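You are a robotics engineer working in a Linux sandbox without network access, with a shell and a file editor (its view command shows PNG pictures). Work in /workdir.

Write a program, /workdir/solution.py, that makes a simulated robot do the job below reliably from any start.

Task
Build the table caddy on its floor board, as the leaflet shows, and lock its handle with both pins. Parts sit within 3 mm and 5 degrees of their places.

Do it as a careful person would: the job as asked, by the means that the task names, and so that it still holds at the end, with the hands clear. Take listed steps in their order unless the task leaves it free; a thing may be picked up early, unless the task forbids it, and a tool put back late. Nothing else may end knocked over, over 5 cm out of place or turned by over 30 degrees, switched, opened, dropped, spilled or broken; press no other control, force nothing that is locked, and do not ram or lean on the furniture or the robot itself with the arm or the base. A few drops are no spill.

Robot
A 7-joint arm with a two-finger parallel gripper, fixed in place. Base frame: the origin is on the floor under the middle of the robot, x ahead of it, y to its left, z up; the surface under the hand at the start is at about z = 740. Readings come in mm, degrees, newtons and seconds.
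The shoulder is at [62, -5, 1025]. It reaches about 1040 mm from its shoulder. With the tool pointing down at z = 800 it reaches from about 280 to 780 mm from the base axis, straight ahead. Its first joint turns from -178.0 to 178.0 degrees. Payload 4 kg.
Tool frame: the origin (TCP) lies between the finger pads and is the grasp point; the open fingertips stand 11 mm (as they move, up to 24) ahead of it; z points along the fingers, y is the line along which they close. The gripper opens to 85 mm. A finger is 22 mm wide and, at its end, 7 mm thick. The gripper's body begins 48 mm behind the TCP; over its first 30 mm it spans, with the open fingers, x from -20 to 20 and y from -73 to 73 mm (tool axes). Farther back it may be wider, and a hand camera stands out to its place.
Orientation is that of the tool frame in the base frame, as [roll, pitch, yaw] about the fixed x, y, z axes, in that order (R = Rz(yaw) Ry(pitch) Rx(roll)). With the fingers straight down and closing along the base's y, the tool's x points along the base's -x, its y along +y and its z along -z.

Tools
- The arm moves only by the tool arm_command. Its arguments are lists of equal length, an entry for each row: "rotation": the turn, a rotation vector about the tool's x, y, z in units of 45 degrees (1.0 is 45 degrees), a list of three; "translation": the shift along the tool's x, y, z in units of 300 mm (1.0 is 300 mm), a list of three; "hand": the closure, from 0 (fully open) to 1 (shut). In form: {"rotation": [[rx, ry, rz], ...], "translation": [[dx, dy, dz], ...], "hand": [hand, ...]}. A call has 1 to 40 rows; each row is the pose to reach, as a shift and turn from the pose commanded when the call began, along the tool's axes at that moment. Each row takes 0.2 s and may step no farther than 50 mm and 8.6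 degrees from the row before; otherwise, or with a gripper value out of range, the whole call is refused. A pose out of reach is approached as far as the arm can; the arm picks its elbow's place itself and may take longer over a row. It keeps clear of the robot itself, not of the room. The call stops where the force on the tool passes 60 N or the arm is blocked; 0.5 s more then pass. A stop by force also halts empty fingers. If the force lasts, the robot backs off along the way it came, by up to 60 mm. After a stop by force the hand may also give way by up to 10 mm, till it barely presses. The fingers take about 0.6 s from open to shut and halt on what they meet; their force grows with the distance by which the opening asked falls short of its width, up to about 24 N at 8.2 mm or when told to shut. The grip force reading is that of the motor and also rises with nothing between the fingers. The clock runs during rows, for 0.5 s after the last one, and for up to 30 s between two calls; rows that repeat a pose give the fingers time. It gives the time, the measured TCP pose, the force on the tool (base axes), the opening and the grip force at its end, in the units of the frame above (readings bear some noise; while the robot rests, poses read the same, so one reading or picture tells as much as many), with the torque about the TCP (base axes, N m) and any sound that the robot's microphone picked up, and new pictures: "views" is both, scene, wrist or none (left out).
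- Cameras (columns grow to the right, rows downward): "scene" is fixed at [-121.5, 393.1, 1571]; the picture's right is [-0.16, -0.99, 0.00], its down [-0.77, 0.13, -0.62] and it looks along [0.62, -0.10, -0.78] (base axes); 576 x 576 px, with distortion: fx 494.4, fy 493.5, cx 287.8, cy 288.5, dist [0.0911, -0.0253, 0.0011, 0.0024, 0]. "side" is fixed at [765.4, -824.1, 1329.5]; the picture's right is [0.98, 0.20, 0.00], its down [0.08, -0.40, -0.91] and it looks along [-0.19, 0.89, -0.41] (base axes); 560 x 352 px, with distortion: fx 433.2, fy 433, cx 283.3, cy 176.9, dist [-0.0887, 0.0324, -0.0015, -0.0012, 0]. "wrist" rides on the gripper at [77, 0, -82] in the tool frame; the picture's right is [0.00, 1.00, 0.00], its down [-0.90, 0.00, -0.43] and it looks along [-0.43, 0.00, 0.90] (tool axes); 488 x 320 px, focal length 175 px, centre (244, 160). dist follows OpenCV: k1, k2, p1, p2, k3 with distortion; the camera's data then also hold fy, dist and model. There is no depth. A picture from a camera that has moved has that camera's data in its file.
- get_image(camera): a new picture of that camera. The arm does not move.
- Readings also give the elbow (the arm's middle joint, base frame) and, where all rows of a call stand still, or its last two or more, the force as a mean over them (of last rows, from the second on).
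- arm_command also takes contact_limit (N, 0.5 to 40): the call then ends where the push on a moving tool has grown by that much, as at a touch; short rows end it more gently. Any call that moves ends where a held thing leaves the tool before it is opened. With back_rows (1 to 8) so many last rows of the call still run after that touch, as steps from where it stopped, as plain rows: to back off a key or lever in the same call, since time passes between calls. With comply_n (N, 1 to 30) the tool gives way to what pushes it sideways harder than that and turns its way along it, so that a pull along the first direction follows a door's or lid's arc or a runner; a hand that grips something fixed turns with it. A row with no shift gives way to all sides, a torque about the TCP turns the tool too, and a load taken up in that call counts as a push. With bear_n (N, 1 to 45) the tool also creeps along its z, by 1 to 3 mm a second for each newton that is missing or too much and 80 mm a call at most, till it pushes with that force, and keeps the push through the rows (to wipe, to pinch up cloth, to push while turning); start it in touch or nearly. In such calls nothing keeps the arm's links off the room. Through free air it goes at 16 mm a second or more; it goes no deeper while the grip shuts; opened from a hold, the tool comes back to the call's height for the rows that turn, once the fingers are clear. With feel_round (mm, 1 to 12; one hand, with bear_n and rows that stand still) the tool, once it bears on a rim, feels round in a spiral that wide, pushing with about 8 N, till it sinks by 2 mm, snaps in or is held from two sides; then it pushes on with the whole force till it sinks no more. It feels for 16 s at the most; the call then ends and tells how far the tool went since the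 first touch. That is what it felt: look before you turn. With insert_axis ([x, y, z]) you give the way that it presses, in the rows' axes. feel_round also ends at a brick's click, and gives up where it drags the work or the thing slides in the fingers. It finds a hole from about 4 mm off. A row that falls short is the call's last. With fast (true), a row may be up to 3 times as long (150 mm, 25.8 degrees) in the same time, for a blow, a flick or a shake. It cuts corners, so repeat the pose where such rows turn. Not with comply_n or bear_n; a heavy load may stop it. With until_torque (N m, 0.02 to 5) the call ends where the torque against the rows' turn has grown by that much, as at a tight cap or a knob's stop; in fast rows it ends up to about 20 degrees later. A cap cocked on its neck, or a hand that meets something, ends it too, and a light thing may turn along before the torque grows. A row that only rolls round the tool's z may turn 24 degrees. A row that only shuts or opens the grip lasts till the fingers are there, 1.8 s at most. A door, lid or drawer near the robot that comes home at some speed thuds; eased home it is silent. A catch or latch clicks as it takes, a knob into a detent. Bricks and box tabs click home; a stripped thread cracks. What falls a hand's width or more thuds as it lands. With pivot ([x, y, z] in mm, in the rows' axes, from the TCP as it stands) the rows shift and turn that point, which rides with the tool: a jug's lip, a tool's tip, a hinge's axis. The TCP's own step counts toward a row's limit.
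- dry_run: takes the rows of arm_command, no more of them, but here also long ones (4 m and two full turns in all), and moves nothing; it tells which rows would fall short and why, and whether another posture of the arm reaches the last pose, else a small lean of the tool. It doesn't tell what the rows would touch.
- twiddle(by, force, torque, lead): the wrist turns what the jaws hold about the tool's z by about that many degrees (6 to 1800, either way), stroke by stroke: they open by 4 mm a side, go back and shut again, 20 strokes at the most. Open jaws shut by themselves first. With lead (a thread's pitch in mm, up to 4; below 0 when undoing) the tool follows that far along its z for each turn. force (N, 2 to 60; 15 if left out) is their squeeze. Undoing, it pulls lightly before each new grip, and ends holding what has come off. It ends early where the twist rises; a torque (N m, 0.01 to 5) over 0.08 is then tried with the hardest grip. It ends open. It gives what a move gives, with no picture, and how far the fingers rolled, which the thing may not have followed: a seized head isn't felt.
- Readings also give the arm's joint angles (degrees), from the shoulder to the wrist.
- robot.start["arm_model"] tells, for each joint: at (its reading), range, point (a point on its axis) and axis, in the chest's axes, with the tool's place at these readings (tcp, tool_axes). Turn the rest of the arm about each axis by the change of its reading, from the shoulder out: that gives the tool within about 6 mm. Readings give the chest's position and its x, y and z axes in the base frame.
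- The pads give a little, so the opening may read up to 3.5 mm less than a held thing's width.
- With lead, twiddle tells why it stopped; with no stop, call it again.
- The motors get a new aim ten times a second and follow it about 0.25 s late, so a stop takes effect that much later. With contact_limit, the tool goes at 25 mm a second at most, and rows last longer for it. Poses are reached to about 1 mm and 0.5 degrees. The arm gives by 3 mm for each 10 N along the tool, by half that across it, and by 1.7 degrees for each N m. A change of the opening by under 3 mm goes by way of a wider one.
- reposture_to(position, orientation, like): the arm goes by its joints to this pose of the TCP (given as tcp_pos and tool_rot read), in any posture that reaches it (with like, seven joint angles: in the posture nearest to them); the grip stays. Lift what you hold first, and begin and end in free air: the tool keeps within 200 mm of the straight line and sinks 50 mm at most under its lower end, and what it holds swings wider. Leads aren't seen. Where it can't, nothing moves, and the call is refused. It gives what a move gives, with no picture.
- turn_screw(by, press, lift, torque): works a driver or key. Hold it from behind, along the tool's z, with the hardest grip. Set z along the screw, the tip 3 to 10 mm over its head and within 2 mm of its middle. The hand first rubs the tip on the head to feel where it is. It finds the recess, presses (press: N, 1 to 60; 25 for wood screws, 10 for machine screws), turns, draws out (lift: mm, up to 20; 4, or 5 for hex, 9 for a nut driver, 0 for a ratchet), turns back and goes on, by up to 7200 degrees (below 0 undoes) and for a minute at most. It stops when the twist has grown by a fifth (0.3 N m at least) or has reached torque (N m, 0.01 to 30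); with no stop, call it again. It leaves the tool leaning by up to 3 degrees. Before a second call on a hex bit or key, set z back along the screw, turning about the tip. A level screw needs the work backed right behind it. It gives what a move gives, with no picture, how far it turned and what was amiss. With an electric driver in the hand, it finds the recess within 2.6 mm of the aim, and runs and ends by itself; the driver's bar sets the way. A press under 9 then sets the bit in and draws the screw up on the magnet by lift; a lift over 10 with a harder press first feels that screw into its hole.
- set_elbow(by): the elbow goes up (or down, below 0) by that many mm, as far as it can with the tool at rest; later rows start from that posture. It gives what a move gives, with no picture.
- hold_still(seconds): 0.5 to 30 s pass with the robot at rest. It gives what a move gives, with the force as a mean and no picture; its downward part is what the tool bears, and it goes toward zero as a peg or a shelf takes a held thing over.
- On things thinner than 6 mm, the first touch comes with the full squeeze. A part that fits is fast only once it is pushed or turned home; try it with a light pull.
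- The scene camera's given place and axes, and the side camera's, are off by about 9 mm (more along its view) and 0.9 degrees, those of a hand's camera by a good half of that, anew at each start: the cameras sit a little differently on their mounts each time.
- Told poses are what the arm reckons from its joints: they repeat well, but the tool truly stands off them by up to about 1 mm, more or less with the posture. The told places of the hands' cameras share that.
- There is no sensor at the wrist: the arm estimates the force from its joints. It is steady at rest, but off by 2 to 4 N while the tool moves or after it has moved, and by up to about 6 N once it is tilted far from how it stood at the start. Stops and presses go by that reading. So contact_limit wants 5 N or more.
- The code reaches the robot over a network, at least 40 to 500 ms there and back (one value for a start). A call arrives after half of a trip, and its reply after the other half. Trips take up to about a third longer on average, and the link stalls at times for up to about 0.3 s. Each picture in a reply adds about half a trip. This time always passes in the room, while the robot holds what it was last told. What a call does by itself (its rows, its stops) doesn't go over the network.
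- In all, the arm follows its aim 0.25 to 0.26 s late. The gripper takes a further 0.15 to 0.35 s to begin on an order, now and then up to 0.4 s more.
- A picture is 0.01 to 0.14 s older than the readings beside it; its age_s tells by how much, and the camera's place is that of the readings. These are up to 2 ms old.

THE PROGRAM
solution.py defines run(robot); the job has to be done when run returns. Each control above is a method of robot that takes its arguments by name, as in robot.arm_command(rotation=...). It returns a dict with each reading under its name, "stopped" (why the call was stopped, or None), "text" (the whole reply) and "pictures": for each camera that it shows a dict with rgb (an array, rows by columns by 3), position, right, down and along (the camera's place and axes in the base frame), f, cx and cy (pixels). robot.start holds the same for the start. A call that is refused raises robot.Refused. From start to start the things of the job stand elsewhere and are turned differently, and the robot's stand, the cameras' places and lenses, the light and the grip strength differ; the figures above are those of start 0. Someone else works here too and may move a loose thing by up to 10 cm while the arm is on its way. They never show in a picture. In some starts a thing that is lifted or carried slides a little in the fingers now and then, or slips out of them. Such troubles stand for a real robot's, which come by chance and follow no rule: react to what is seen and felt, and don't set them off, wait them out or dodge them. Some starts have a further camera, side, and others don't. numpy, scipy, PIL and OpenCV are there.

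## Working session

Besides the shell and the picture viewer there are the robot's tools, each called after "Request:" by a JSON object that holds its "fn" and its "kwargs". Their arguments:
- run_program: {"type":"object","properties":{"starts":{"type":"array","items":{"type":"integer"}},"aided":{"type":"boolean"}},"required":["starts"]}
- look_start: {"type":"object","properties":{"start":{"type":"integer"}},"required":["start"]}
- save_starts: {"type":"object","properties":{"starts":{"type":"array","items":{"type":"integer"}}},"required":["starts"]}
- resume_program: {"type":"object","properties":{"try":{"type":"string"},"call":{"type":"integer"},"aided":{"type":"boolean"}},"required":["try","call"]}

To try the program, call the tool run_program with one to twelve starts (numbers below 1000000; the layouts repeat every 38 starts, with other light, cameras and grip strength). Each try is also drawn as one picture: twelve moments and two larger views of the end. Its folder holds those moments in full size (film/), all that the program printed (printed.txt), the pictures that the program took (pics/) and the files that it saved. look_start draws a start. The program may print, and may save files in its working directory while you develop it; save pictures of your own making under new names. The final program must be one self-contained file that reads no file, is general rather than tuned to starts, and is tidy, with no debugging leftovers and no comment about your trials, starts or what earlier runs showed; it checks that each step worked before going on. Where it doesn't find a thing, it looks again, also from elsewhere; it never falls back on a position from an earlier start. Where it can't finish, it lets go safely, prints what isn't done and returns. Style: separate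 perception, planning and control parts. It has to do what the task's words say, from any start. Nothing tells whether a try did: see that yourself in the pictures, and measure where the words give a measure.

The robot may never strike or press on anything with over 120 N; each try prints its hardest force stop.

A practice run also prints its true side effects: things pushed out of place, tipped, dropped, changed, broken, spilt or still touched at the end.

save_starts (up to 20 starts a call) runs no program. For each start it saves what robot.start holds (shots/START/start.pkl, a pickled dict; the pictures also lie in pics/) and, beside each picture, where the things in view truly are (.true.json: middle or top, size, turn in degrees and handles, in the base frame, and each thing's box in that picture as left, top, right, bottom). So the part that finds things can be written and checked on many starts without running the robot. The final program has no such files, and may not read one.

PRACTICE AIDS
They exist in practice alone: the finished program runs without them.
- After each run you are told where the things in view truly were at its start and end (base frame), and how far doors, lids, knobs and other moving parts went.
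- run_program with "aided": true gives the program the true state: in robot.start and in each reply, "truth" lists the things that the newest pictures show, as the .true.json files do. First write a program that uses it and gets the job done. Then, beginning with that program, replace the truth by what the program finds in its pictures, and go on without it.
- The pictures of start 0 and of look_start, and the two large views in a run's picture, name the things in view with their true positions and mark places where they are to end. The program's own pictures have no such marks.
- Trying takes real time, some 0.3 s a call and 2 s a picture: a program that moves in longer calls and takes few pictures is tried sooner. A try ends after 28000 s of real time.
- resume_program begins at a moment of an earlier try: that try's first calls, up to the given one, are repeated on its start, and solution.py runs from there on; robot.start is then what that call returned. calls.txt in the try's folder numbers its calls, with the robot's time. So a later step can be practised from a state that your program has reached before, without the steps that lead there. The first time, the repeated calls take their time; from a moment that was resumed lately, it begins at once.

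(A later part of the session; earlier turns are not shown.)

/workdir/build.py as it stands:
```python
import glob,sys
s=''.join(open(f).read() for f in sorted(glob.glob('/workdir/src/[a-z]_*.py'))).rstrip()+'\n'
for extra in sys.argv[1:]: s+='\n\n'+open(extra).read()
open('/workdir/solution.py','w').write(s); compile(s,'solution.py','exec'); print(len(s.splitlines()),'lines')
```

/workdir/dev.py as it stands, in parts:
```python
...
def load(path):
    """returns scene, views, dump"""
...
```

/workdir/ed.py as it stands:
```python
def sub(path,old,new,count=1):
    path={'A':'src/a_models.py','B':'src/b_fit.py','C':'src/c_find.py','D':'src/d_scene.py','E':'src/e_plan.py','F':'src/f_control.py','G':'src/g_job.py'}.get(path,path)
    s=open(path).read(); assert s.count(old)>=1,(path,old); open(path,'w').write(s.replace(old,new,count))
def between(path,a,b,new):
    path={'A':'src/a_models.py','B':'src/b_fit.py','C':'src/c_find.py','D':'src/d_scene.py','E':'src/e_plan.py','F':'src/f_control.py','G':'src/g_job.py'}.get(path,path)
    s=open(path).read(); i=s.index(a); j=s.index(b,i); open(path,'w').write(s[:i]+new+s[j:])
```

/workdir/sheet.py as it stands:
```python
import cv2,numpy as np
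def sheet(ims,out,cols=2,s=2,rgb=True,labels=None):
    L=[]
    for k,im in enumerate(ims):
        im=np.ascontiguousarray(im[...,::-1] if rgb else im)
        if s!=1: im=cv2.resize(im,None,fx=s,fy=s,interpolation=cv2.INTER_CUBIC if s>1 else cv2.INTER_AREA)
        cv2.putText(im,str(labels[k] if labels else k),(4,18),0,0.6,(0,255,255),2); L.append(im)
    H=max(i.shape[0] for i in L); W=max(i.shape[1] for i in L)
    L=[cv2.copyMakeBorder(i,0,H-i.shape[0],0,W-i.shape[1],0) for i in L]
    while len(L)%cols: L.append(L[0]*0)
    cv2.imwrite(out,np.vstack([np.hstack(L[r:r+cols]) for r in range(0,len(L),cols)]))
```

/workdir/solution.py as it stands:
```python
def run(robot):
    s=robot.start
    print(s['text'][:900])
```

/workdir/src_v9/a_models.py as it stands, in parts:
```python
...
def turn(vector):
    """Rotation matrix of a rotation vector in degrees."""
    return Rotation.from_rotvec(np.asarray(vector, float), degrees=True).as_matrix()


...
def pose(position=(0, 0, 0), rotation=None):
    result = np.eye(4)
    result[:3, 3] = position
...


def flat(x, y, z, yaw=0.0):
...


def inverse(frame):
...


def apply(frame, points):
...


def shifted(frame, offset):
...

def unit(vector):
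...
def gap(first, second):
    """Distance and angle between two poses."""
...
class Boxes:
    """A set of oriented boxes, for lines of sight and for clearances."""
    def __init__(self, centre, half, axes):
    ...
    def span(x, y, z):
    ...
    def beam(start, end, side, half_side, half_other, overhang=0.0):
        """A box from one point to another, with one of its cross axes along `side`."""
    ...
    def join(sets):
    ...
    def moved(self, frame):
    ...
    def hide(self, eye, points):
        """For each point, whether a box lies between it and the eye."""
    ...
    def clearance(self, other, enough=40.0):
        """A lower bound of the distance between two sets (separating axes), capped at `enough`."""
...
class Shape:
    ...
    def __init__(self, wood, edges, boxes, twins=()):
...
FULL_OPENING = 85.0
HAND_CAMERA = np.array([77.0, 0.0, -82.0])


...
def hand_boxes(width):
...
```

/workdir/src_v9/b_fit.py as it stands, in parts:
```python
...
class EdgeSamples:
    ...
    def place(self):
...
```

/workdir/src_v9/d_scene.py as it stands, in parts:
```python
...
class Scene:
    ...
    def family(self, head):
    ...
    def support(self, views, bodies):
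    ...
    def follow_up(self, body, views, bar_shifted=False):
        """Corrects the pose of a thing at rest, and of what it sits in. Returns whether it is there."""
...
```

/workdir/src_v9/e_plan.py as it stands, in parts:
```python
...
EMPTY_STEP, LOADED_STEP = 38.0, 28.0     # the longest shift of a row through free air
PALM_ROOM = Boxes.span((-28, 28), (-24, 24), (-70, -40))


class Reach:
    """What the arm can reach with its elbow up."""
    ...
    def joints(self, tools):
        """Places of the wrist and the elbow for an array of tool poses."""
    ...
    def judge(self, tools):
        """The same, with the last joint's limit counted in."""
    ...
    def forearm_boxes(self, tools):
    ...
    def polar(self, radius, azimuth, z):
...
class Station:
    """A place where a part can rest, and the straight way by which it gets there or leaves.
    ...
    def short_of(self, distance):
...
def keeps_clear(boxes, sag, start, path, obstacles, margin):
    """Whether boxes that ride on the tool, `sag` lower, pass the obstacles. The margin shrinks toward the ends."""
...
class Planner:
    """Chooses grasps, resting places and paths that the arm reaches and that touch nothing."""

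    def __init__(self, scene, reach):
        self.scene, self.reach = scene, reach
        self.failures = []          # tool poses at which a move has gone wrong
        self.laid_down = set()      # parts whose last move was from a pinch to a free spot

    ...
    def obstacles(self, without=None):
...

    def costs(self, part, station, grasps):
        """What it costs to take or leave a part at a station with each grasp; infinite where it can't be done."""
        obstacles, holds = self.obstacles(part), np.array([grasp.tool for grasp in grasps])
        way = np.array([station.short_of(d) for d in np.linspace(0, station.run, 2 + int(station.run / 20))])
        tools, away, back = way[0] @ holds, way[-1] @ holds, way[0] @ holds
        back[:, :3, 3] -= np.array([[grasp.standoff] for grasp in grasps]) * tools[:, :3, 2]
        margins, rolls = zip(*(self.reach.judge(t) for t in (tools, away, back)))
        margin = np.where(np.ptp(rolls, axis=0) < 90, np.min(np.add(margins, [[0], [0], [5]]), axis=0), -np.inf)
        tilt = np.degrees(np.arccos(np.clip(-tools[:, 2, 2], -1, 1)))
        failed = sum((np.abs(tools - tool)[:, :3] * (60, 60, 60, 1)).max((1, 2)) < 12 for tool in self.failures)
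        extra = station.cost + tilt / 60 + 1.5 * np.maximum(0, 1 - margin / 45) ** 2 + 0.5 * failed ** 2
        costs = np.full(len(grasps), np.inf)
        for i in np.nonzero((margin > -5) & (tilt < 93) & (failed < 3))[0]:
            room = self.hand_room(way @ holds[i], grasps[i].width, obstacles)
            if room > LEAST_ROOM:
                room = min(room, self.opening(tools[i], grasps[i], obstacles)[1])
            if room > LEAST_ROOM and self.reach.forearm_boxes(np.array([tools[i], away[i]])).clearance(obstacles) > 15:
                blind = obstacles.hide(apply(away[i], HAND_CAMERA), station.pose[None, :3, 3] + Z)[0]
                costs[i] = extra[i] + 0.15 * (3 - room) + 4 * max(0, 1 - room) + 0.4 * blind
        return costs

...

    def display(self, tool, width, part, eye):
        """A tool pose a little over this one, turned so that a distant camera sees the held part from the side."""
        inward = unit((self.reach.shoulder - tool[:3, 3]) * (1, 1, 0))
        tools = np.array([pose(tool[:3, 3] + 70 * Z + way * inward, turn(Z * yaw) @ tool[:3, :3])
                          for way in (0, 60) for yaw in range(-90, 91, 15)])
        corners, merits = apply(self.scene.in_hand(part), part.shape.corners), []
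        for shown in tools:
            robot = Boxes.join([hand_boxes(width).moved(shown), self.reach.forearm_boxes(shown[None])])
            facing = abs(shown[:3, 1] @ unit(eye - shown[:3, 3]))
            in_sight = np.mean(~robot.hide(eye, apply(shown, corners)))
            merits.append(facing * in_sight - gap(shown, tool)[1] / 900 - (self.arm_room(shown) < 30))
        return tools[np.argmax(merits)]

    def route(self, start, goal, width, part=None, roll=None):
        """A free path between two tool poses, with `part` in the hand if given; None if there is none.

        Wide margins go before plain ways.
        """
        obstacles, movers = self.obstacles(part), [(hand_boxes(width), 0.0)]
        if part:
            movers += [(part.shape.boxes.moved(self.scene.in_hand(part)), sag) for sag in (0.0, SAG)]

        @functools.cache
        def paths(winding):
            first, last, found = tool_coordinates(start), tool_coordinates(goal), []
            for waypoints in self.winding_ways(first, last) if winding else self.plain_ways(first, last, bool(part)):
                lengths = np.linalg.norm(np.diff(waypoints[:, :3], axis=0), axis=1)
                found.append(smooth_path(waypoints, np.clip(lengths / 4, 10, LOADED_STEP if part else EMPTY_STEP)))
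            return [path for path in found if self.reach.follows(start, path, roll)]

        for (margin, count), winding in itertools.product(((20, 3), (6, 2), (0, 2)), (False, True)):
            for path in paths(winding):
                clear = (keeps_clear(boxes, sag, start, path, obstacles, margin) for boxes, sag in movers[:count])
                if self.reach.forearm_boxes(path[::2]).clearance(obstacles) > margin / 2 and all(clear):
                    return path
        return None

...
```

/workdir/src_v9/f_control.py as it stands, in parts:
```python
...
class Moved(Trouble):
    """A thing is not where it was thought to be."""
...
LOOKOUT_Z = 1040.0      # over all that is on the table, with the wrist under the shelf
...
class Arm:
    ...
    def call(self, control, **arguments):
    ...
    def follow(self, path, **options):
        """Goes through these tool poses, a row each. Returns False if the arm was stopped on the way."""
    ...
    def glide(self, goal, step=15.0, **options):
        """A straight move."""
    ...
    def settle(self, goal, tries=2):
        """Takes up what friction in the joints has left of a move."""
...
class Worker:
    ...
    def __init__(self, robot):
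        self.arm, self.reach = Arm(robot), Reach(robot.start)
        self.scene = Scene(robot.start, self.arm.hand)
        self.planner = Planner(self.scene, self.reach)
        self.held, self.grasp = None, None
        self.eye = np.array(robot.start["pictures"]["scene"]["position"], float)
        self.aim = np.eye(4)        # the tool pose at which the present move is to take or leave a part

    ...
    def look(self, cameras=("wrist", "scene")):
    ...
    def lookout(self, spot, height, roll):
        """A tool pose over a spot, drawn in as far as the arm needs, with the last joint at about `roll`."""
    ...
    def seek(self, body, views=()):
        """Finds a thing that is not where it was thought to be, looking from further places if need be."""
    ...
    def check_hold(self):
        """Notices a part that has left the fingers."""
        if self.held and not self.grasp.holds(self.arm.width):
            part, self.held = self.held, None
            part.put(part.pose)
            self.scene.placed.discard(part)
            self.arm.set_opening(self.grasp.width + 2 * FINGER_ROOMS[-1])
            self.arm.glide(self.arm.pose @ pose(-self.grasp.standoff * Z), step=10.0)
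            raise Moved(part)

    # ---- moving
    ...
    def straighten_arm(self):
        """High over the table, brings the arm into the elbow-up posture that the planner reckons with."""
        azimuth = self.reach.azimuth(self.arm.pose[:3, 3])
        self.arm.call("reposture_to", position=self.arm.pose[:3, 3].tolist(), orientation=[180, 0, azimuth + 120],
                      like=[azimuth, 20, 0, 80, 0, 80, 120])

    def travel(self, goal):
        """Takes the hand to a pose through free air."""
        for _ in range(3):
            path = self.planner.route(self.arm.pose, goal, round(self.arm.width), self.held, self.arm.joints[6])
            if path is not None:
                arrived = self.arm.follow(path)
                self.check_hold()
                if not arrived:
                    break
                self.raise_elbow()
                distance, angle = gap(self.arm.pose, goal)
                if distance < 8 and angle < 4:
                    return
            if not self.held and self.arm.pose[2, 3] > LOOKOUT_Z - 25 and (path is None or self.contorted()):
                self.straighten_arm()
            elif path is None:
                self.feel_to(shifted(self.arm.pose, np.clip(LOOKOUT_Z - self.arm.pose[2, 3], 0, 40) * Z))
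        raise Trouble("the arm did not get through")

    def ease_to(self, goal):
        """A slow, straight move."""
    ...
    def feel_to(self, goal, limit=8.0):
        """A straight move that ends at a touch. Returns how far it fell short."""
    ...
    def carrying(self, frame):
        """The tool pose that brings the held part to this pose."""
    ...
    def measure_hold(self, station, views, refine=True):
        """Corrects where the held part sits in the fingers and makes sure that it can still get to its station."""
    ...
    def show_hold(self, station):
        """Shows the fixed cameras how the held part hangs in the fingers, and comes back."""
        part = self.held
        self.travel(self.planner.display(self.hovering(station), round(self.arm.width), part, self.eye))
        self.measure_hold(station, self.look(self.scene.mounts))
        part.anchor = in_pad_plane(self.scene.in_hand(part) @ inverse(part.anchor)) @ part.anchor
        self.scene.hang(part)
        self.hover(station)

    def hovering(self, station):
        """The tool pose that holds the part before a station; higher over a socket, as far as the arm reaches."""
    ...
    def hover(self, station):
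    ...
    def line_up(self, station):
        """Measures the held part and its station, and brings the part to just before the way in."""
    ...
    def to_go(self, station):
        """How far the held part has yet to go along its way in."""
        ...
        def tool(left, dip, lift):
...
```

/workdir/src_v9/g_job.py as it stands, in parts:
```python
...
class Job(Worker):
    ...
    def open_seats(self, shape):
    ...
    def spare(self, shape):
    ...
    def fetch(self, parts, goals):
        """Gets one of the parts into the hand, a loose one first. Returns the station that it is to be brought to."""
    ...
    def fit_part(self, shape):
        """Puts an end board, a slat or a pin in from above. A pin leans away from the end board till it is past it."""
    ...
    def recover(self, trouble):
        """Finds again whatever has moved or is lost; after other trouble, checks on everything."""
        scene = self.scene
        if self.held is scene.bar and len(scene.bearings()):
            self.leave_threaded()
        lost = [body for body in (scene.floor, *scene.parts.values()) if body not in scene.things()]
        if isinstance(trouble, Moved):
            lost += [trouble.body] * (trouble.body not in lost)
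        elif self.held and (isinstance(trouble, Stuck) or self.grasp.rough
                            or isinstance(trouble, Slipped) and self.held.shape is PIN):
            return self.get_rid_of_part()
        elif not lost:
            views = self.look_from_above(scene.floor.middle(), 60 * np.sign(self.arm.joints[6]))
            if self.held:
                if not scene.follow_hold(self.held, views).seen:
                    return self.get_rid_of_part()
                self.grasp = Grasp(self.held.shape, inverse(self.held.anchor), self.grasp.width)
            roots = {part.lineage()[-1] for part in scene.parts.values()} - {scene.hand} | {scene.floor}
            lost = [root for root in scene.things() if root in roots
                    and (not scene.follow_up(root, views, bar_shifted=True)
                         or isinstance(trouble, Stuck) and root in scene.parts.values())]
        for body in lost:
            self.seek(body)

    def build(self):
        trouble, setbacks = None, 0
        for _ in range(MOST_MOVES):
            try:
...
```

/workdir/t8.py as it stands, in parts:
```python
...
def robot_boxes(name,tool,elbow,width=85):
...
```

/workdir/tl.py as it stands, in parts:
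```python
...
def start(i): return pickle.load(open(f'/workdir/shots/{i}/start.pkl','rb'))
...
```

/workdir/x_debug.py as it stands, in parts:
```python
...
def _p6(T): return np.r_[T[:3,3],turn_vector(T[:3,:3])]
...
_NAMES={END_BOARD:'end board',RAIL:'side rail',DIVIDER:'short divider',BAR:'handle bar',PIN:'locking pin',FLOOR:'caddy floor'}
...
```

View /workdir/v/b.png

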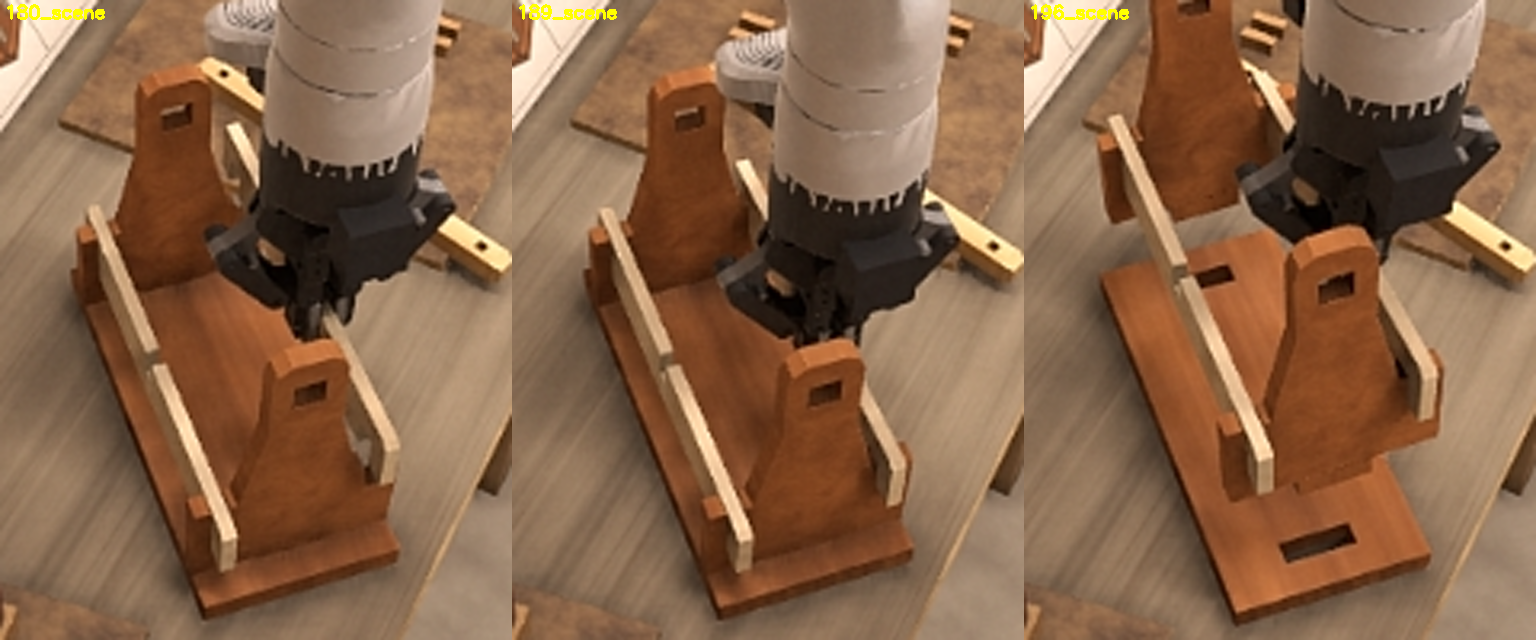

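View /workdir/v/a.png

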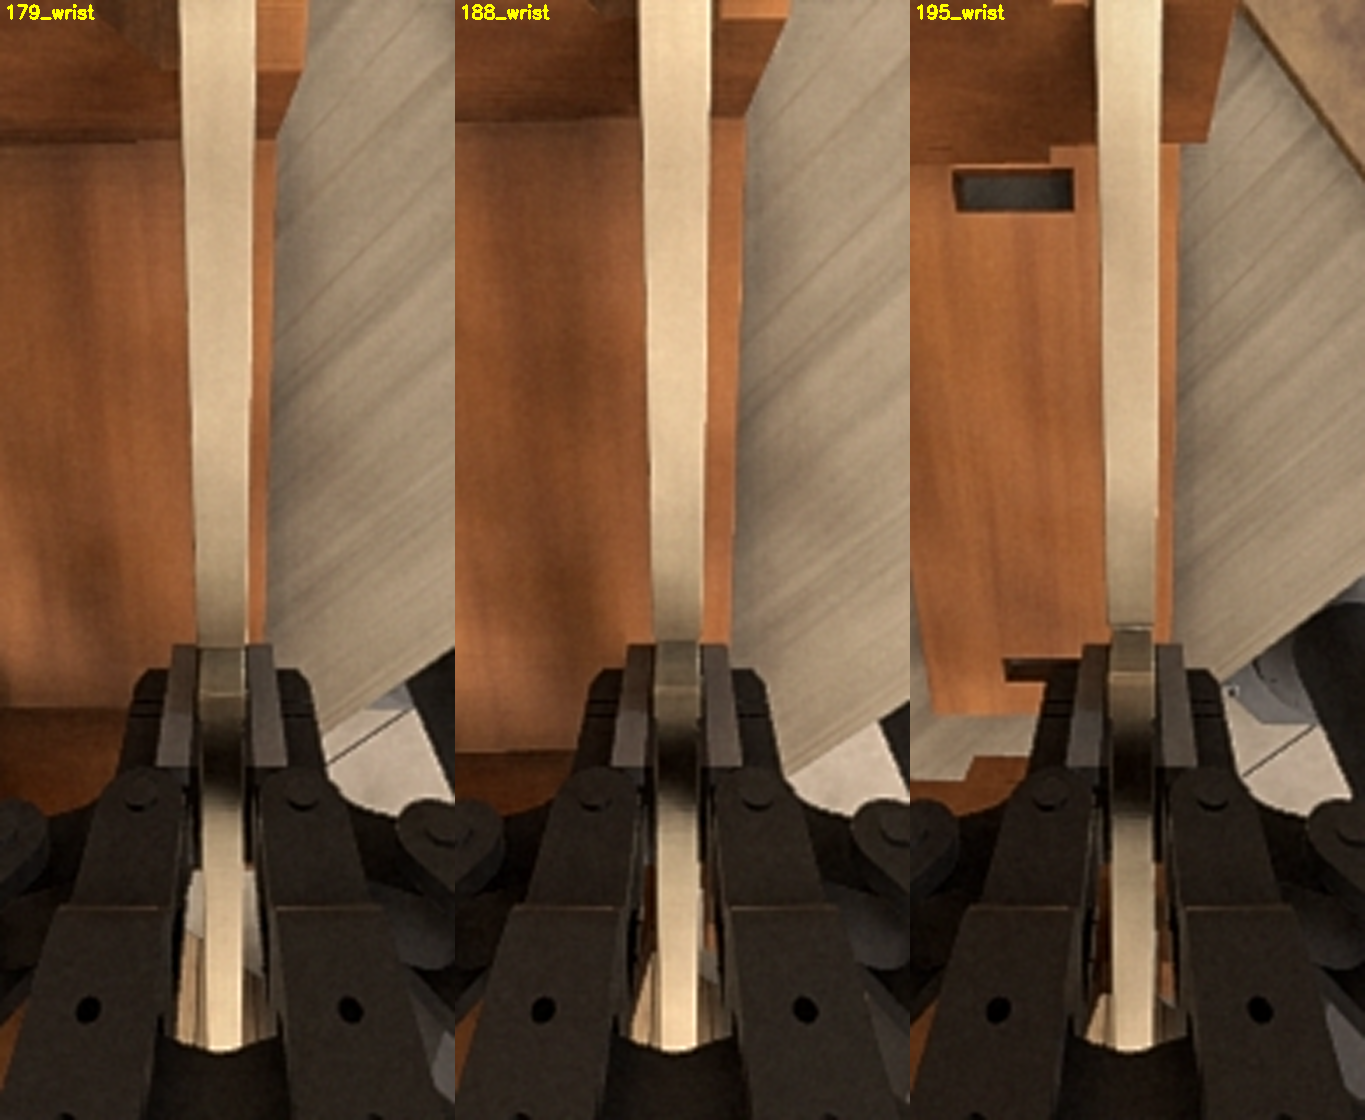

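```bash
cd /workdir; export OMP_NUM_THREADS=1 OPENBLAS_NUM_THREADS=1; cat sim.py | head -70; ls runs/030_start511/d3* | tr '\n' ' '; cat tl.py; cat > t66.py <<'E'
from dev import *
import glob
sc,views,d=load(sorted(glob.glob('runs/030_start511/d3*'))[0])
st=pickle.load(open(sorted(glob.glob('shots/*/start.pkl'))[0],'rb'))
reach=Reach(st); pl=Planner(sc,reach)
T=pose([460.5,516.3,1070.5],Rotation.from_euler('xyz',[177.3,-14.1,88.0],degrees=True).as_matrix())
for back in (0,42):
    t=T@pose(back*Z); print(back,reach.forearm_boxes(t[None]).clearance(pl.obstacles()),reach.judge(t[None]),reach.joints(t[None]))
G=pose(reach.polar(560,50,1040),turn(Z*110)@POINTING_DOWN)
print(pl.route(T,G,20,None,40.2) is None)
E
python t66.py
```

```text
"""Kinematic dry run of the job logic."""
from dev import *
import sys
class R:
    class Refused(Exception): pass
    def __init__(s,i): s.start=start(i)
LEAF=pickle.load(open('v/leaf.pkl','rb'))
def setup(i):
    job=Job(R(i)); sc=job.scene; B=true_bodies(i); t=truth(i)
    sc.floor.put(B['floor'].pose); 
    for k in KITS: sc.kits[k].put(B[k].pose)
    if 'bar' in B: sc.bar.put(B['bar'].pose)
    else: return None
    L=LEAF[i]; mid=apply(L,LEAFLET.middle)[:2] if i!=21 else (560,534)
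    sc.leaflet.put(flat(*mid,741,-45)@pose((0,-72,0)))
    sc.placed|={sc.floor,sc.leaflet,sc.bar,*sc.kits.values()}
    arm=job.arm; job.log=[]; job.minroom=99
    def follow(path,**k):
        path=np.array(list(path)); rooms,rolls=job.reach.judge(np.concatenate([arm.pose[None],path])); rolls=np.unwrap(rolls,period=360)
        arm.joints=list(arm.joints); arm.joints[6]+=rolls[-1]-rolls[0]; arm.pose=arm.hand.local=path[-1]; job.minroom=min(job.minroom,rooms.min()); return True
    arm.follow=follow
    def set_opening(w): arm.width=w if w else job.want
    arm.set_opening=set_opening
    arm.pose=arm.hand.local=job.lookout(sc.floor.middle(),1000,60); arm.joints=[0]*6+[job.reach.judge(arm.pose[None])[1][0]]
    job.look=lambda *a:[]; job.check_on=lambda *a,**k:None; job.measure_hold=lambda *a:Hold(True,False,False); job.raise_elbow=lambda:None; job.inspect=lambda:None
    sc.follow_up=lambda *a,**k:True; sc.follow_drag=lambda *a:0.0; sc.follow_hold=lambda *a,**k:(True,0); job.seek=lambda *a:None
    def push_in(st,off): follow([job.carrying(st.pose)]); return 0
    job.push_in=push_in
    take=job.take
    def tk(part,g): job.want=g.width; take(part,g)
    job.take=tk
    lg=job.let_go
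    def let_go(st):
        g=job.grasp; job.log.append(f"{job.held.name[:1]}{'' if st.parent in (sc.floor,sc.bar) else '>'+(st.parent.name[0] if st.parent else 'T')}:w{g.width:.0f}t{np.degrees(np.arccos(min(1,-(st.pose@g.tool)[2,2]))):.0f}"+(str(np.round(apply(g.tool,Z*fingertip(g.width))[1:]).astype(int).tolist()).replace(' ','') if job.held.shape is PIN else '')); lg(st)
    job.let_go=let_go
    def tinit(s,*a): Exception.__init__(s,*a); job.log.append('!!'+str(a[0])[:25])
    Trouble.__init__=tinit
    return job
def go(job):
    try: job.build(); return 'ok'
    except GiveUp as e: return 'FAIL'
if __name__=='__main__':
    for i in eval(sys.argv[1]):
        t=time.time(); job=setup(i)
        if job is None: print(i,'no truth'); continue
        r=go(job); print(i,r,f'room {job.minroom:.0f} {time.time()-t:.0f}s',' '.join(x for x in job.log if not x.endswith('t0') or '>' in x),flush=True)
runs/030_start511/d304_up.pkl runs/030_start511/d309_up.pkl runs/030_start511/d314_up.pkl runs/030_start511/d323_hold.pkl runs/030_start511/d328_up.pkl runs/030_start511/d338_up.pkl runs/030_start511/d343_up.pkl runs/030_start511/d348_up.pkl runs/030_start511/d359_hold.pkl runs/030_start511/d359_up.pkl runs/030_start511/d363_hold.pkl runs/030_start511/d363_up.pkl runs/030_start511/d375_up.pkl runs/030_start511/d381_up.pkl runs/030_start511/d392_hold.pkl runs/030_start511/d392_up.pkl runs/030_start511/d396_hold.pkl runs/030_start511/d396_up.pkl import json,pickle,glob,numpy as np
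def start(i): return pickle.load(open(f'/workdir/shots/{i}/start.pkl','rb'))
def truth(i):
    T={}
    for f in glob.glob(f'/workdir/shots/{i}/pics/*.true.json'):
        for t in json.load(open(f))['things']:
            T[(t['name'],tuple(t['centre']))]=t
    R={}
    for k in sorted(T): R.setdefault(k[0],[]).append(T[k])
    return R
0 -7.944815150930509 (array([41.03]), array([38.86])) (array([[ 443.3 ,  441.54, 1370.34]]), array([[ 237.77,  204.78, 1346.58]]))
42 36.29387348695509 (array([52.62]), array([39.12])) (array([[ 445.63,  451.68, 1329.65]]), array([[ 241.57,  212.66, 1339.25]]))
True
```

```bash
cd /workdir; export OMP_NUM_THREADS=1 OPENBLAS_NUM_THREADS=1; cat > e21.py <<'E'
from ed import *
# ---- a way out from a cramped pose
sub('E','''        for (margin, count), winding in itertools.product(((20, 3), (6, 2), (0, 2)), (False, True)):
            for path in paths(winding):
                clear = (keeps_clear(boxes, sag, start, path, obstacles, margin) for boxes, sag in movers[:count])
                if self.reach.forearm_boxes(path[::2]).clearance(obstacles) > margin / 2 and all(clear):
                    return path
''','''        at_start = self.reach.forearm_boxes(start[None]).clearance(obstacles) - 1
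        for (margin, count), winding in itertools.product(((20, 3), (6, 2), (0, 2)), (False, True)):
            for path in paths(winding):
                clear = (keeps_clear(boxes, sag, start, path, obstacles, margin) for boxes, sag in movers[:count])
                forearm = self.reach.forearm_boxes(path[::2]).clearance(obstacles)
                if forearm > (margin / 2 if margin else min(at_start, 0)) and all(clear):
                    return path
''')
sub('F','''            self.arm.glide(self.arm.pose @ pose(-self.grasp.standoff * Z), step=10.0)
            raise Moved(part)
''','''            if self.arm.pose[2, 3] < LOOKOUT_Z - 50:
                self.arm.glide(self.arm.pose @ pose(-self.grasp.standoff * Z), step=10.0)
            raise Moved(part)
''')
sub('F','''        azimuth = self.reach.azimuth(self.arm.pose[:3, 3])
        self.arm.call("reposture_to", position=self.arm.pose[:3, 3].tolist(), orientation=[180, 0, azimuth + 120],
                      like=[azimuth, 20, 0, 80, 0, 80, 120])
''','''        place = self.lookout(self.arm.pose[:3, 3], LOOKOUT_Z, 0)[:3, 3]
        azimuth = self.reach.azimuth(place)
        self.arm.call("reposture_to", position=place.tolist(), orientation=[180, 0, azimuth + 120],
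                      like=[azimuth, 20, 0, 80, 0, 80, 120])

    def make_room(self):
        """Where there is no path, goes a little way up, or once it is high, toward where the arm has room."""
        way = self.lookout(self.arm.pose[:3, 3], LOOKOUT_Z, 0)[:3, 3] - self.arm.pose[:3, 3]
        way = way[2] * Z if way[2] > 60 else way
        self.feel_to(shifted(self.arm.pose, unit(way) * min(np.linalg.norm(way), 40)))
''')
sub('F','''                self.feel_to(shifted(self.arm.pose, np.clip(LOOKOUT_Z - self.arm.pose[2, 3], 0, 40) * Z))
''','''                self.make_room()
''')
# ---- sight of the caddy
sub('A','''HAND_CAMERA = np.array([77.0, 0.0, -82.0])
''','''HAND_CAMERA = pose((77, 0, -82), turn(Y * -25.4))
HAND_CAMERA_FIELD = (0.88, 1.35)    # tangents of half the angles of its view, along its x and y
''')
sub('E','''    def __init__(self, scene, reach):
        self.scene, self.reach = scene, reach
''','''    def __init__(self, scene, reach, eye):
        self.scene, self.reach, self.eye = scene, reach, eye    # `eye` is the scene camera's place
''')
sub('E','''    def costs(self, part, station, grasps):
''','''    def robot_boxes(self, tool, width):
        arm = Boxes.beam(self.reach.shoulder, self.reach.joints(tool[None])[1][0], Z, 55, 55, 45)
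        return Boxes.join([hand_boxes(width).moved(tool), self.reach.forearm_boxes(tool[None]), arm])

    def blindness(self, tool, width):
        """The cost of how little of the caddy the cameras show with the tool at this pose."""
        points = apply(self.scene.floor.pose, CADDY_MARKS)
        local = apply(inverse(tool @ HAND_CAMERA), points)
        in_field = np.all(np.abs(local[:, :2]) < HAND_CAMERA_FIELD * local[:, 2:], axis=1)
        near = np.mean(in_field & (local[:, 0] > -0.1 * local[:, 2]))    # the fingers fill the rest of its picture
        far = np.mean(~self.robot_boxes(tool, width).hide(self.eye, points))
        return 0.3 * (near < 0.1) + 3 * max(0.0, 1 - (2 * near + far) / 0.4)

    def costs(self, part, station, grasps):
''')
sub('E','''                blind = obstacles.hide(apply(away[i], HAND_CAMERA), station.pose[None, :3, 3] + Z)[0]
                costs[i] = extra[i] + 0.15 * (3 - room) + 4 * max(0, 1 - room) + 0.4 * blind
''','''                blind = obstacles.hide((away[i] @ HAND_CAMERA)[:3, 3], station.pose[None, :3, 3] + Z)[0]
                costs[i] = extra[i] + 0.15 * (3 - room) + 4 * max(0, 1 - room) + 0.4 * blind
                if station.parent is self.scene.floor:
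                    costs[i] += self.blindness(away[i], grasps[i].width)
''')
sub('E','''PALM_ROOM = Boxes.span((-28, 28), (-24, 24), (-70, -40))
''','''PALM_ROOM = Boxes.span((-28, 28), (-24, 24), (-70, -40))
CADDY_MARKS = np.array(list(itertools.product(np.linspace(-110, 110, 7), (-56, 56), (0, 50))))
''')
sub('E','''    def display(self, tool, width, part, eye):
        """A tool pose a little over this one, turned so that a distant camera sees the held part from the side."""
''','''    def display(self, tool, width, part):
        """A tool pose a little over this one, turned so that the scene camera sees the held part from the side."""
''')
sub('E','''            robot = Boxes.join([hand_boxes(width).moved(shown), self.reach.forearm_boxes(shown[None])])
            facing = abs(shown[:3, 1] @ unit(eye - shown[:3, 3]))
            in_sight = np.mean(~robot.hide(eye, apply(shown, corners)))
''','''            facing = abs(shown[:3, 1] @ unit(self.eye - shown[:3, 3]))
            in_sight = np.mean(~self.robot_boxes(shown, width).hide(self.eye, apply(shown, corners)))
''')
sub('F','''        self.planner = Planner(self.scene, self.reach)
        self.held, self.grasp = None, None
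        self.eye = np.array(robot.start["pictures"]["scene"]["position"], float)
''','''        self.planner = Planner(self.scene, self.reach, np.array(robot.start["pictures"]["scene"]["position"], float))
        self.held, self.grasp = None, None
''')
sub('F','round(self.arm.width), part, self.eye))','round(self.arm.width), part))')
sub('G','''        for body in lost:
            self.seek(body)
''','''        for body in lost:
            before = body.pose
            self.seek(body)
            if isinstance(trouble, Moved) and body is trouble.body and gap(before, body.pose)[0] < 3:
                self.planner.failures.append(self.aim)      # it has not moved, so the fault lies with that pose
''')
E
python e21.py; grep -n "HAND_CAMERA\|\.eye" src/*.py; sed -i 's/pl=Planner(sc,reach)/pl=Planner(sc,reach,np.zeros(3))/' t66.py; python t66.py
cat > t67.py <<'E'
# compare the planner's estimate of sight with the counts of edge points in real pictures
from dev import *
import glob,re
st=pickle.load(open(sorted(glob.glob('shots/*/start.pkl'))[0],'rb')); reach=Reach(st)
rows=[]
for d in sorted(glob.glob('runs/026_start*')+glob.glob('runs/030_start*')+glob.glob('runs/021_start*')):
    L=open(d+'/log.txt').read().splitlines(); flag=None
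    for l in L:
        if 'ENTER' in l or 'PUT floor' in l: flag=l.split(']')[1][:16]
        m=re.match(r'\[\s*(\d+).*follow_up floor board.*wr([\d.]+)/(\d+) sc([\d.]+)/(\d+)',l)
        if m and flag:
            sc,views,_=load(f'{d}/d{int(m[1]):03d}_up.pkl'); pl=Planner(sc,reach,views[1].pose[:3,3]); tool=sc.hand.pose
            points=apply(sc.floor.pose,CADDY_MARKS); local=apply(inverse(tool@HAND_CAMERA),points)
            inf=np.all(np.abs(local[:,:2])<HAND_CAMERA_FIELD*local[:,2:],axis=1); near=np.mean(inf&(local[:,0]>-0.1*local[:,2])); far=np.mean(~pl.robot_boxes(tool,12).hide(pl.eye,points))
            fam=sc.family(sc.floor); n=[sc.support([v],fam)[1] for v in views[:2]]
            rows.append((d[-3:],flag,n[0],n[1],round(near,2),round(far,2),round(pl.blindness(tool,12),2))); flag=None
rows=list(dict.fromkeys(rows))
for r in sorted(rows,key=lambda r:2*r[2]+r[3])[:26]: print(*r)
print('costly though well seen'); 
for r in rows:
    if r[-1]>0.3 and 2*r[2]+r[3]>200: print(*r)
print(len(rows))
E
python t67.py
```

```text
src/a_models.py:20:X, Y, Z = np.eye(3)
src/a_models.py:33:    result = np.eye(4)
src/a_models.py:90:        return Boxes(limits.mean(1), (limits[:, 1] - limits[:, 0]) / 2, np.eye(3))
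src/a_models.py:186:        self.twins = [np.eye(4)] + [pose(rotation=turn(axis * 180)) for axis in twins]
src/a_models.py:190:        self.long_axis = np.eye(3)[np.argmax(self.high - self.low)]
src/a_models.py:193:def prism_edges(outline, half, frame=np.eye(4)):
src/a_models.py:206:def post_edges(rings, frame=np.eye(4)):
src/a_models.py:371:HAND_CAMERA = pose((77, 0, -82), turn(Y * -25.4))
src/a_models.py:372:HAND_CAMERA_FIELD = (0.88, 1.35)    # tangents of half the angles of its view, along its x and y
src/b_fit.py:10:        self.local = np.eye(4) if local is None else local
src/b_fit.py:212:        shape = np.linalg.inv(rows.T @ rows / len(rows) / (0.6 * pixels) ** 2 + 6 * np.eye(len(deviation)))
src/c_find.py:187:    normals = np.eye(3)[axis] * random.choice((-1, 1), (4000, 1))
src/d_scene.py:142:                    search_edges(views, [bar], things, {bar: self.play(bar) + 2 * np.eye(6)[0]})
src/d_scene.py:195:        best, change, doubt, before = 0.0, np.eye(4), 0.0, (self.grip.local, part.local)
src/d_scene.py:416:        for _, frame in propose(views, self.usual, [(FLOOR, np.eye(4))], seed, centre, radius, Boxes.join([]), 40):
src/d_scene.py:435:            wrist.local = np.eye(4)
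src/e_plan.py:174:        return self.parent.pose if self.parent else np.eye(4)
src/e_plan.py:203:    tools = np.tile(np.eye(4), (len(coordinates), 1, 1))
src/e_plan.py:243:        self.scene, self.reach, self.eye = scene, reach, eye    # `eye` is the scene camera's place
src/e_plan.py:288:        local = apply(inverse(tool @ HAND_CAMERA), points)
src/e_plan.py:289:        in_field = np.all(np.abs(local[:, :2]) < HAND_CAMERA_FIELD * local[:, 2:], axis=1)
src/e_plan.py:291:        far = np.mean(~self.robot_boxes(tool, width).hide(self.eye, points))
src/e_plan.py:311:                blind = obstacles.hide((away[i] @ HAND_CAMERA)[:3, 3], station.pose[None, :3, 3] + Z)[0]
src/e_plan.py:459:            facing = abs(shown[:3, 1] @ unit(self.eye - shown[:3, 3]))
src/e_plan.py:460:            in_sight = np.mean(~self.robot_boxes(shown, width).hide(self.eye, apply(shown, corners)))
src/f_control.py:110:        self.aim = np.eye(4)        # the tool pose at which the present move is to take or leave a part
0 -7.944815150930509 (array([41.03]), array([38.86])) (array([[ 443.3 ,  441.54, 1370.34]]), array([[ 237.77,  204.78, 1346.58]]))
42 36.29387348695509 (array([52.62]), array([39.12])) (array([[ 445.63,  451.68, 1329.65]]), array([[ 241.57,  212.66, 1339.25]]))
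False
261  ENTER [-92.   0 0 0 0.0 0.04 3.03
506  ENTER [-92.   0 0 0 0.0 0.0 3.3
261  ENTER [-92.   0 18 18 0.0 0.0 3.3
387  PUT floor board 0 54 0.0 0.5 0.3
402  ENTER [-92.   0 0 78 0.0 0.25 1.42
396  PUT floor board 60 19 0.5 0.0 0.0
401  ENTER [ 92.   0 0 141 0.0 0.5 0.3
402  PUT floor board 47 87 0.07 0.86 0.3
252  PUT floor board 39 133 0.36 1.0 0.0
244  PUT floor board 49 127 0.0 1.0 0.3
243  PUT floor board 44 138 0.07 1.0 0.3
417  PUT floor board 63 142 0.5 1.0 0.0
387  ENTER [ 92.   0 0 282 0.0 0.93 0.3
500  PUT floor board 95 109 0.5 0.93 0.0
401  PUT floor board 120 75 1.0 0.96 0.0
506  PUT floor board 118 87 1.0 1.0 0.0
400  PUT floor board 104 118 0.5 1.0 0.0
241  ENTER [ 92.   0 0 329 0.0 1.0 0.3
400  ENTER [ 92.   0 0 331 0.0 1.0 0.3
409  PUT floor board 111 109 0.5 1.0 0.0
251  ENTER [-92.   0 0 332 0.0 1.0 0.3
234  PUT floor board 96 141 0.5 1.0 0.0
511  ENTER [-92.   0 0 333 0.0 1.0 0.3
413  PUT floor board 107 120 0.5 1.0 0.0
244  ENTER [-92.   0 0 336 0.0 1.0 0.3
500  ENTER [-92.   0 0 345 0.0 1.0 0.3
costly though well seen
199
```

```bash
cd /workdir; export OMP_NUM_THREADS=1 OPENBLAS_NUM_THREADS=1; cat > x_rim.py <<'E'
def _trials(s,shape,plan):
    goals=[[Station(local,parent,depth=SEAT_DEPTH[shape])] for parent,local in s.open_seats(shape)]
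    st=s.fetch(s.spare(shape),goals); part=s.held; s.hover(st)
    for y,yaw,amp in plan:
        s.line_up(st)
        def tool(d,dy=0): return s.carrying(st.short_of(d)@flat(0,y+dy,0,yaw))
        s.feel_to(tool(37.5),9.0); s.arm.settle(tool(37.5)); f0=s.scene.floor.pose
        stop=s.feel_to(tool(21),9.0)>3
        if amp and not stop:
            n=18; s.arm.follow([tool(21-7*i/n,amp*np.sin(2*np.pi*i/6)) for i in range(1,n+1)])
            F=_D['last']['force']
        else: F=''
        if not stop: s.feel_to(tool(8),9.0)
        short=s.to_go(st); before=part.pose; views=s.look(); hold=s.measure_hold(st,views); s.scene.follow_up(s.scene.floor,views)
        proud=apply(st.pose-part.pose,part.shape.corners)@st.way_in
        print(_NAMES[shape][-4:],y,yaw,'amp',amp,'short',round(short,1),'proud',np.round([proud.min(),proud.max()],1),'slid'*bool(hold.slid),'floor',np.round(_p6(inverse(f0)@s.scene.floor.pose)[[0,1,5]],1))
        s.ease_to(s.carrying(st.short_of(max(proud.max(),0)+2))); s.ease_to(s.carrying(st.short_of(44))); s.ease_to(s.hovering(st))
    s.put(st)
def _build(s):
    s.fit_part(END_BOARD); s.fit_part(END_BOARD); s.fit_part(RAIL)
    plan=[(y,yaw,a) for y,yaw in ((1.0,0),(-1.0,0),(1.7,0),(-1.7,0),(0,0.8),(0,-0.8),(2.4,0),(-2.4,0)) for a in (0,1.8)]
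    _trials(s,RAIL,plan)
    _trials(s,DIVIDER,[(y,0,a) for y in (1.2,-1.2,2.0,-2.0) for a in (0,1.8)])
Job.build=_build
E
python build.py x_debug.py x_rim.py
```

```text
2737 lines
```

Request:
{"fn": "run_program", "kwargs": {"starts": [244,253], "aided": true}}

```text
start 244: the program ran to its end; ended at 1051 s after 683 calls; force stops 0; side effects: none; picture: runs/032_start244/film.png
truly, at the start (base frame, mm): caddy floor middle [381.0, 508.0, 748.0], turned -111.0 degrees; end board middle [198.0, 804.0, 845.0], turned 42.0 degrees; side rail middle [618.0, 348.0, 767.0], turned 41.0 degrees; end board middle [241.0, 755.0, 845.0], turned 42.0 degrees; side rail middle [656.0, 305.0, 767.0], turned 41.0 degrees; short divider middle [121.0, 695.0, 767.0], turned -48.0 degrees; handle bar middle [533.0, 377.0, 757.0], turned -129.0 degrees; locking pin middle [206.0, 637.0, 779.0], turned -48.0 degrees; locking pin middle [266.0, 690.0, 779.0], turned -48.0 degrees; parts board middle [204.0, 729.0, 757.0], turned -48.0 degrees
truly, at the end (base frame, mm): caddy floor middle [380.0, 503.0, 748.0], turned -111.0 degrees; end board middle [414.0, 592.0, 834.0], turned -21.0 degrees; side rail middle [419.0, 489.0, 798.0], turned 69.0 degrees; end board middle [346.0, 415.0, 834.0], turned 159.0 degrees; side rail middle [340.0, 519.0, 798.0], turned 69.0 degrees; short divider middle [380.0, 504.0, 798.0], turned 159.0 degrees; handle bar middle [533.0, 377.0, 757.0], turned -129.0 degrees; locking pin middle [206.0, 637.0, 779.0], turned -48.0 degrees; locking pin middle [266.0, 690.0, 779.0], turned -48.0 degrees; parts board middle [204.0, 729.0, 757.0], turned -48.0 degrees; parts board middle [609.0, 359.0, 750.0], turned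 -49.0 degrees; caddy leaflet middle [563.0, 824.0, 873.0], turned -48.0 degrees
rail 1.0 0 amp 0 short 8.1 proud [7.7 8.1]  floor [0.1 0.8 0.3]
rail 1.0 0 amp 1.8 short 8.9 proud [9.6 9.9]  floor [-0.6  0.7 -0.1]
rail -1.0 0 amp 0 short 8.3 proud [8.3 9.1]  floor [ 0.2 -0.1  0.1]
rail -1.0 0 amp 1.8 short 7.5 proud [7.  8.3]  floor [-0.4 -1.6  0.1]
rail 1.7 0 amp 0 short 7.9 proud [8.4 9.2]  floor [-0.2  0.4 -0. ]
rail 1.7 0 amp 1.8 short 8.4 proud [8.9 9.3]  floor [-0.7  1.  -0.2]
rail -1.7 0 amp 0 short 18.0 proud [18.  19.3]  floor [-0.2  0.3 -0.2]
rail -1.7 0 amp 1.8 short 14.8 proud [ 7.5 20.6] slid floor [-1.5 -0.5 -0.4]
rail 0 0.8 amp 0 short 13.6 proud [ 6. 19.] slid floor [-0.6 -0.2  0.3]
rail 0 0.8 amp 1.8 short 7.9 proud [5.2 9.5]  floor [-0.1 -0.2  0.3]
rail 0 -0.8 amp 0 short 8.0 proud [ 6.7 10.8]  floor [ 0.3  0.1 -0.3]
rail 0 -0.8 amp 1.8 short 7.7 proud [7.1 8.4]  floor [-0.1  0.1 -0.6]
rail 2.4 0 amp 0 short 19.4 proud [19.4 19.6]  floor [-0.2  0.2  0.1]
rail 2.4 0 amp 1.8 short 10.9 proud [ 3.7 20.9] slid floor [-0.3  0.8 -0.4]
rail -2.4 0 amp 0 short 18.5 proud [18.1 18.6]  floor [-0.4  0.2 -0.1]
rail -2.4 0 amp 1.8 short 11.2 proud [ 3.9 20.9] slid floor [ 0.  -0.8  0.4]
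ider 1.2 0 amp 0 short 8.2 proud [7.9 8.3]  floor [-0.1  0.4  0. ]
ider 1.2 0 amp 1.8 short 7.4 proud [7.2 7.7]  floor [-0.5  0.2  0.1]
ider -1.2 0 amp 0 short 18.4 proud [17.8 18.7]  floor [ 0.6 -0.5 -0. ]
ider -1.2 0 amp 1.8 short 7.8 proud [7.4 7.8]  floor [ 0.5 -0.1 -0. ]
ider 2.0 0 amp 0 short 18.0 proud [18.3 18.7]  floor [ 0.  -0.4  0.1]
ider 2.0 0 amp 1.8 short 7.9 proud [7.1 7.9]  floor [-1.3  0.  -0.1]
ider -2.0 0 amp 0 short 18.4 proud [18.  18.6]  floor [0.3 0.2 0. ]
ider -2.0 0 amp 1.8 short 8.7 proud [8.4 8.9]  floor [ 1.  -0.1 -0. ]
The caddy is built and its handle is locked with both pins.
troubles: 0 [] t 1050.0

start 253: the program ran to its end; ended at 900 s after 662 calls; force stops 0; side effects: none; picture: runs/032_start253/film.png
truly, at the start (base frame, mm): caddy floor middle [361.0, 413.0, 748.0], turned 44.0 degrees; end board middle [201.0, 616.0, 845.0], turned 35.0 degrees; side rail middle [635.0, 102.0, 767.0], turned 28.0 degrees; end board middle [238.0, 563.0, 845.0], turned 35.0 degrees; side rail middle [662.0, 51.0, 767.0], turned 28.0 degrees; short divider middle [111.0, 518.0, 767.0], turned -55.0 degrees; handle bar middle [433.0, 269.0, 748.0], turned 66.0 degrees; locking pin middle [189.0, 450.0, 779.0], turned -55.0 degrees; locking pin middle [254.0, 495.0, 779.0], turned -55.0 degrees; parts board middle [198.0, 541.0, 757.0], turned -55.0 degrees
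truly, at the end (base frame, mm): caddy floor middle [358.0, 413.0, 748.0], turned 44.0 degrees; end board middle [290.0, 348.0, 834.0], turned -46.0 degrees; side rail middle [329.0, 444.0, 798.0], turned 44.0 degrees; end board middle [426.0, 480.0, 834.0], turned -46.0 degrees; side rail middle [387.0, 383.0, 798.0], turned 44.0 degrees; short divider middle [358.0, 414.0, 798.0], turned -46.0 degrees; handle bar middle [433.0, 269.0, 748.0], turned 66.0 degrees; locking pin middle [189.0, 450.0, 779.0], turned -55.0 degrees; locking pin middle [254.0, 495.0, 779.0], turned -55.0 degrees; parts board middle [198.0, 541.0, 757.0], turned -55.0 degrees; caddy leaflet middle [668.0, 520.0, 873.0], turned -48.0 degrees; parts board middle [628.0, 115.0, 750.0], turned -62.0 degrees
rail 1.0 0 amp 0 short 8.5 proud [8.3 9. ]  floor [-0.  -0.3  0. ]
rail 1.0 0 amp 1.8 short 8.2 proud [7.9 8.9]  floor [ 0.1 -1.4  0.3]
rail -1.0 0 amp 0 short 8.3 proud [8.3 9.1]  floor [0.1 0.2 0.1]
rail -1.0 0 amp 1.8 short 8.3 proud [7.7 8. ]  floor [-0.1  0.7  0.2]
rail 1.7 0 amp 0 short 17.3 proud [16.8 18.5]  floor [ 0.1 -0.5  0. ]
rail 1.7 0 amp 1.8 short 8.2 proud [7.6 8.6]  floor [ 0.4 -1.8  0.1]
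rail -1.7 0 amp 0 short 14.5 proud [ 6.7 19. ] slid floor [ 0.2  0.4 -0.4]
rail -1.7 0 amp 1.8 short 11.7 proud [ 1.6 18.6] slid floor [-0.6  0.2  0. ]
rail 0 0.8 amp 0 short 13.0 proud [ 3.7 18. ] slid floor [0.1 0.1 0.2]
rail 0 0.8 amp 1.8 short 8.1 proud [8.1 9.3]  floor [-0.5 -0.   0.7]
rail 0 -0.8 amp 0 short 8.6 proud [8.  9.3]  floor [-0.4 -0.1 -0.1]
rail 0 -0.8 amp 1.8 short 6.5 proud [5.6 7.4]  floor [-0.9 -0.4 -0.6]
rail 2.4 0 amp 0 short 16.7 proud [17.3 17.5]  floor [-0.2  0.   0. ]
rail 2.4 0 amp 1.8 short 7.3 proud [8.2 8.6]  floor [-0.5 -2.3  0.2]
rail -2.4 0 amp 0 short 16.7 proud [16.8 17.3]  floor [0.1 0.1 0.1]
rail -2.4 0 amp 1.8 short 16.2 proud [16.2 17.3]  floor [-0.   0.2 -0. ]
ider 1.2 0 amp 0 short 17.6 proud [17.8 17.8]  floor [ 0.1  0.2 -0.1]
ider 1.2 0 amp 1.8 short 7.4 proud [7.  7.3]  floor [-0.7 -0.2 -0.1]
ider -1.2 0 amp 0 short 18.1 proud [18.  18.3]  floor [0.1 0.  0. ]
ider -1.2 0 amp 1.8 short 7.9 proud [7.7 8. ]  floor [ 0.5  0.2 -0. ]
ider 2.0 0 amp 0 short 18.1 proud [17.9 18.3]  floor [ 0.2 -0.   0.1]
ider 2.0 0 amp 1.8 short 17.9 proud [17.8 18.2]  floor [-0.1  0.2  0. ]
ider -2.0 0 amp 0 short 8.3 proud [7.7 7.8]  floor [0.1 0.1 0. ]
ider -2.0 0 amp 1.8 short 8.7 proud [8.1 8.4]  floor [0.9 0.2 0. ]
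The caddy is built and its handle is locked with both pins.
troubles: 0 [] t 899.4
```

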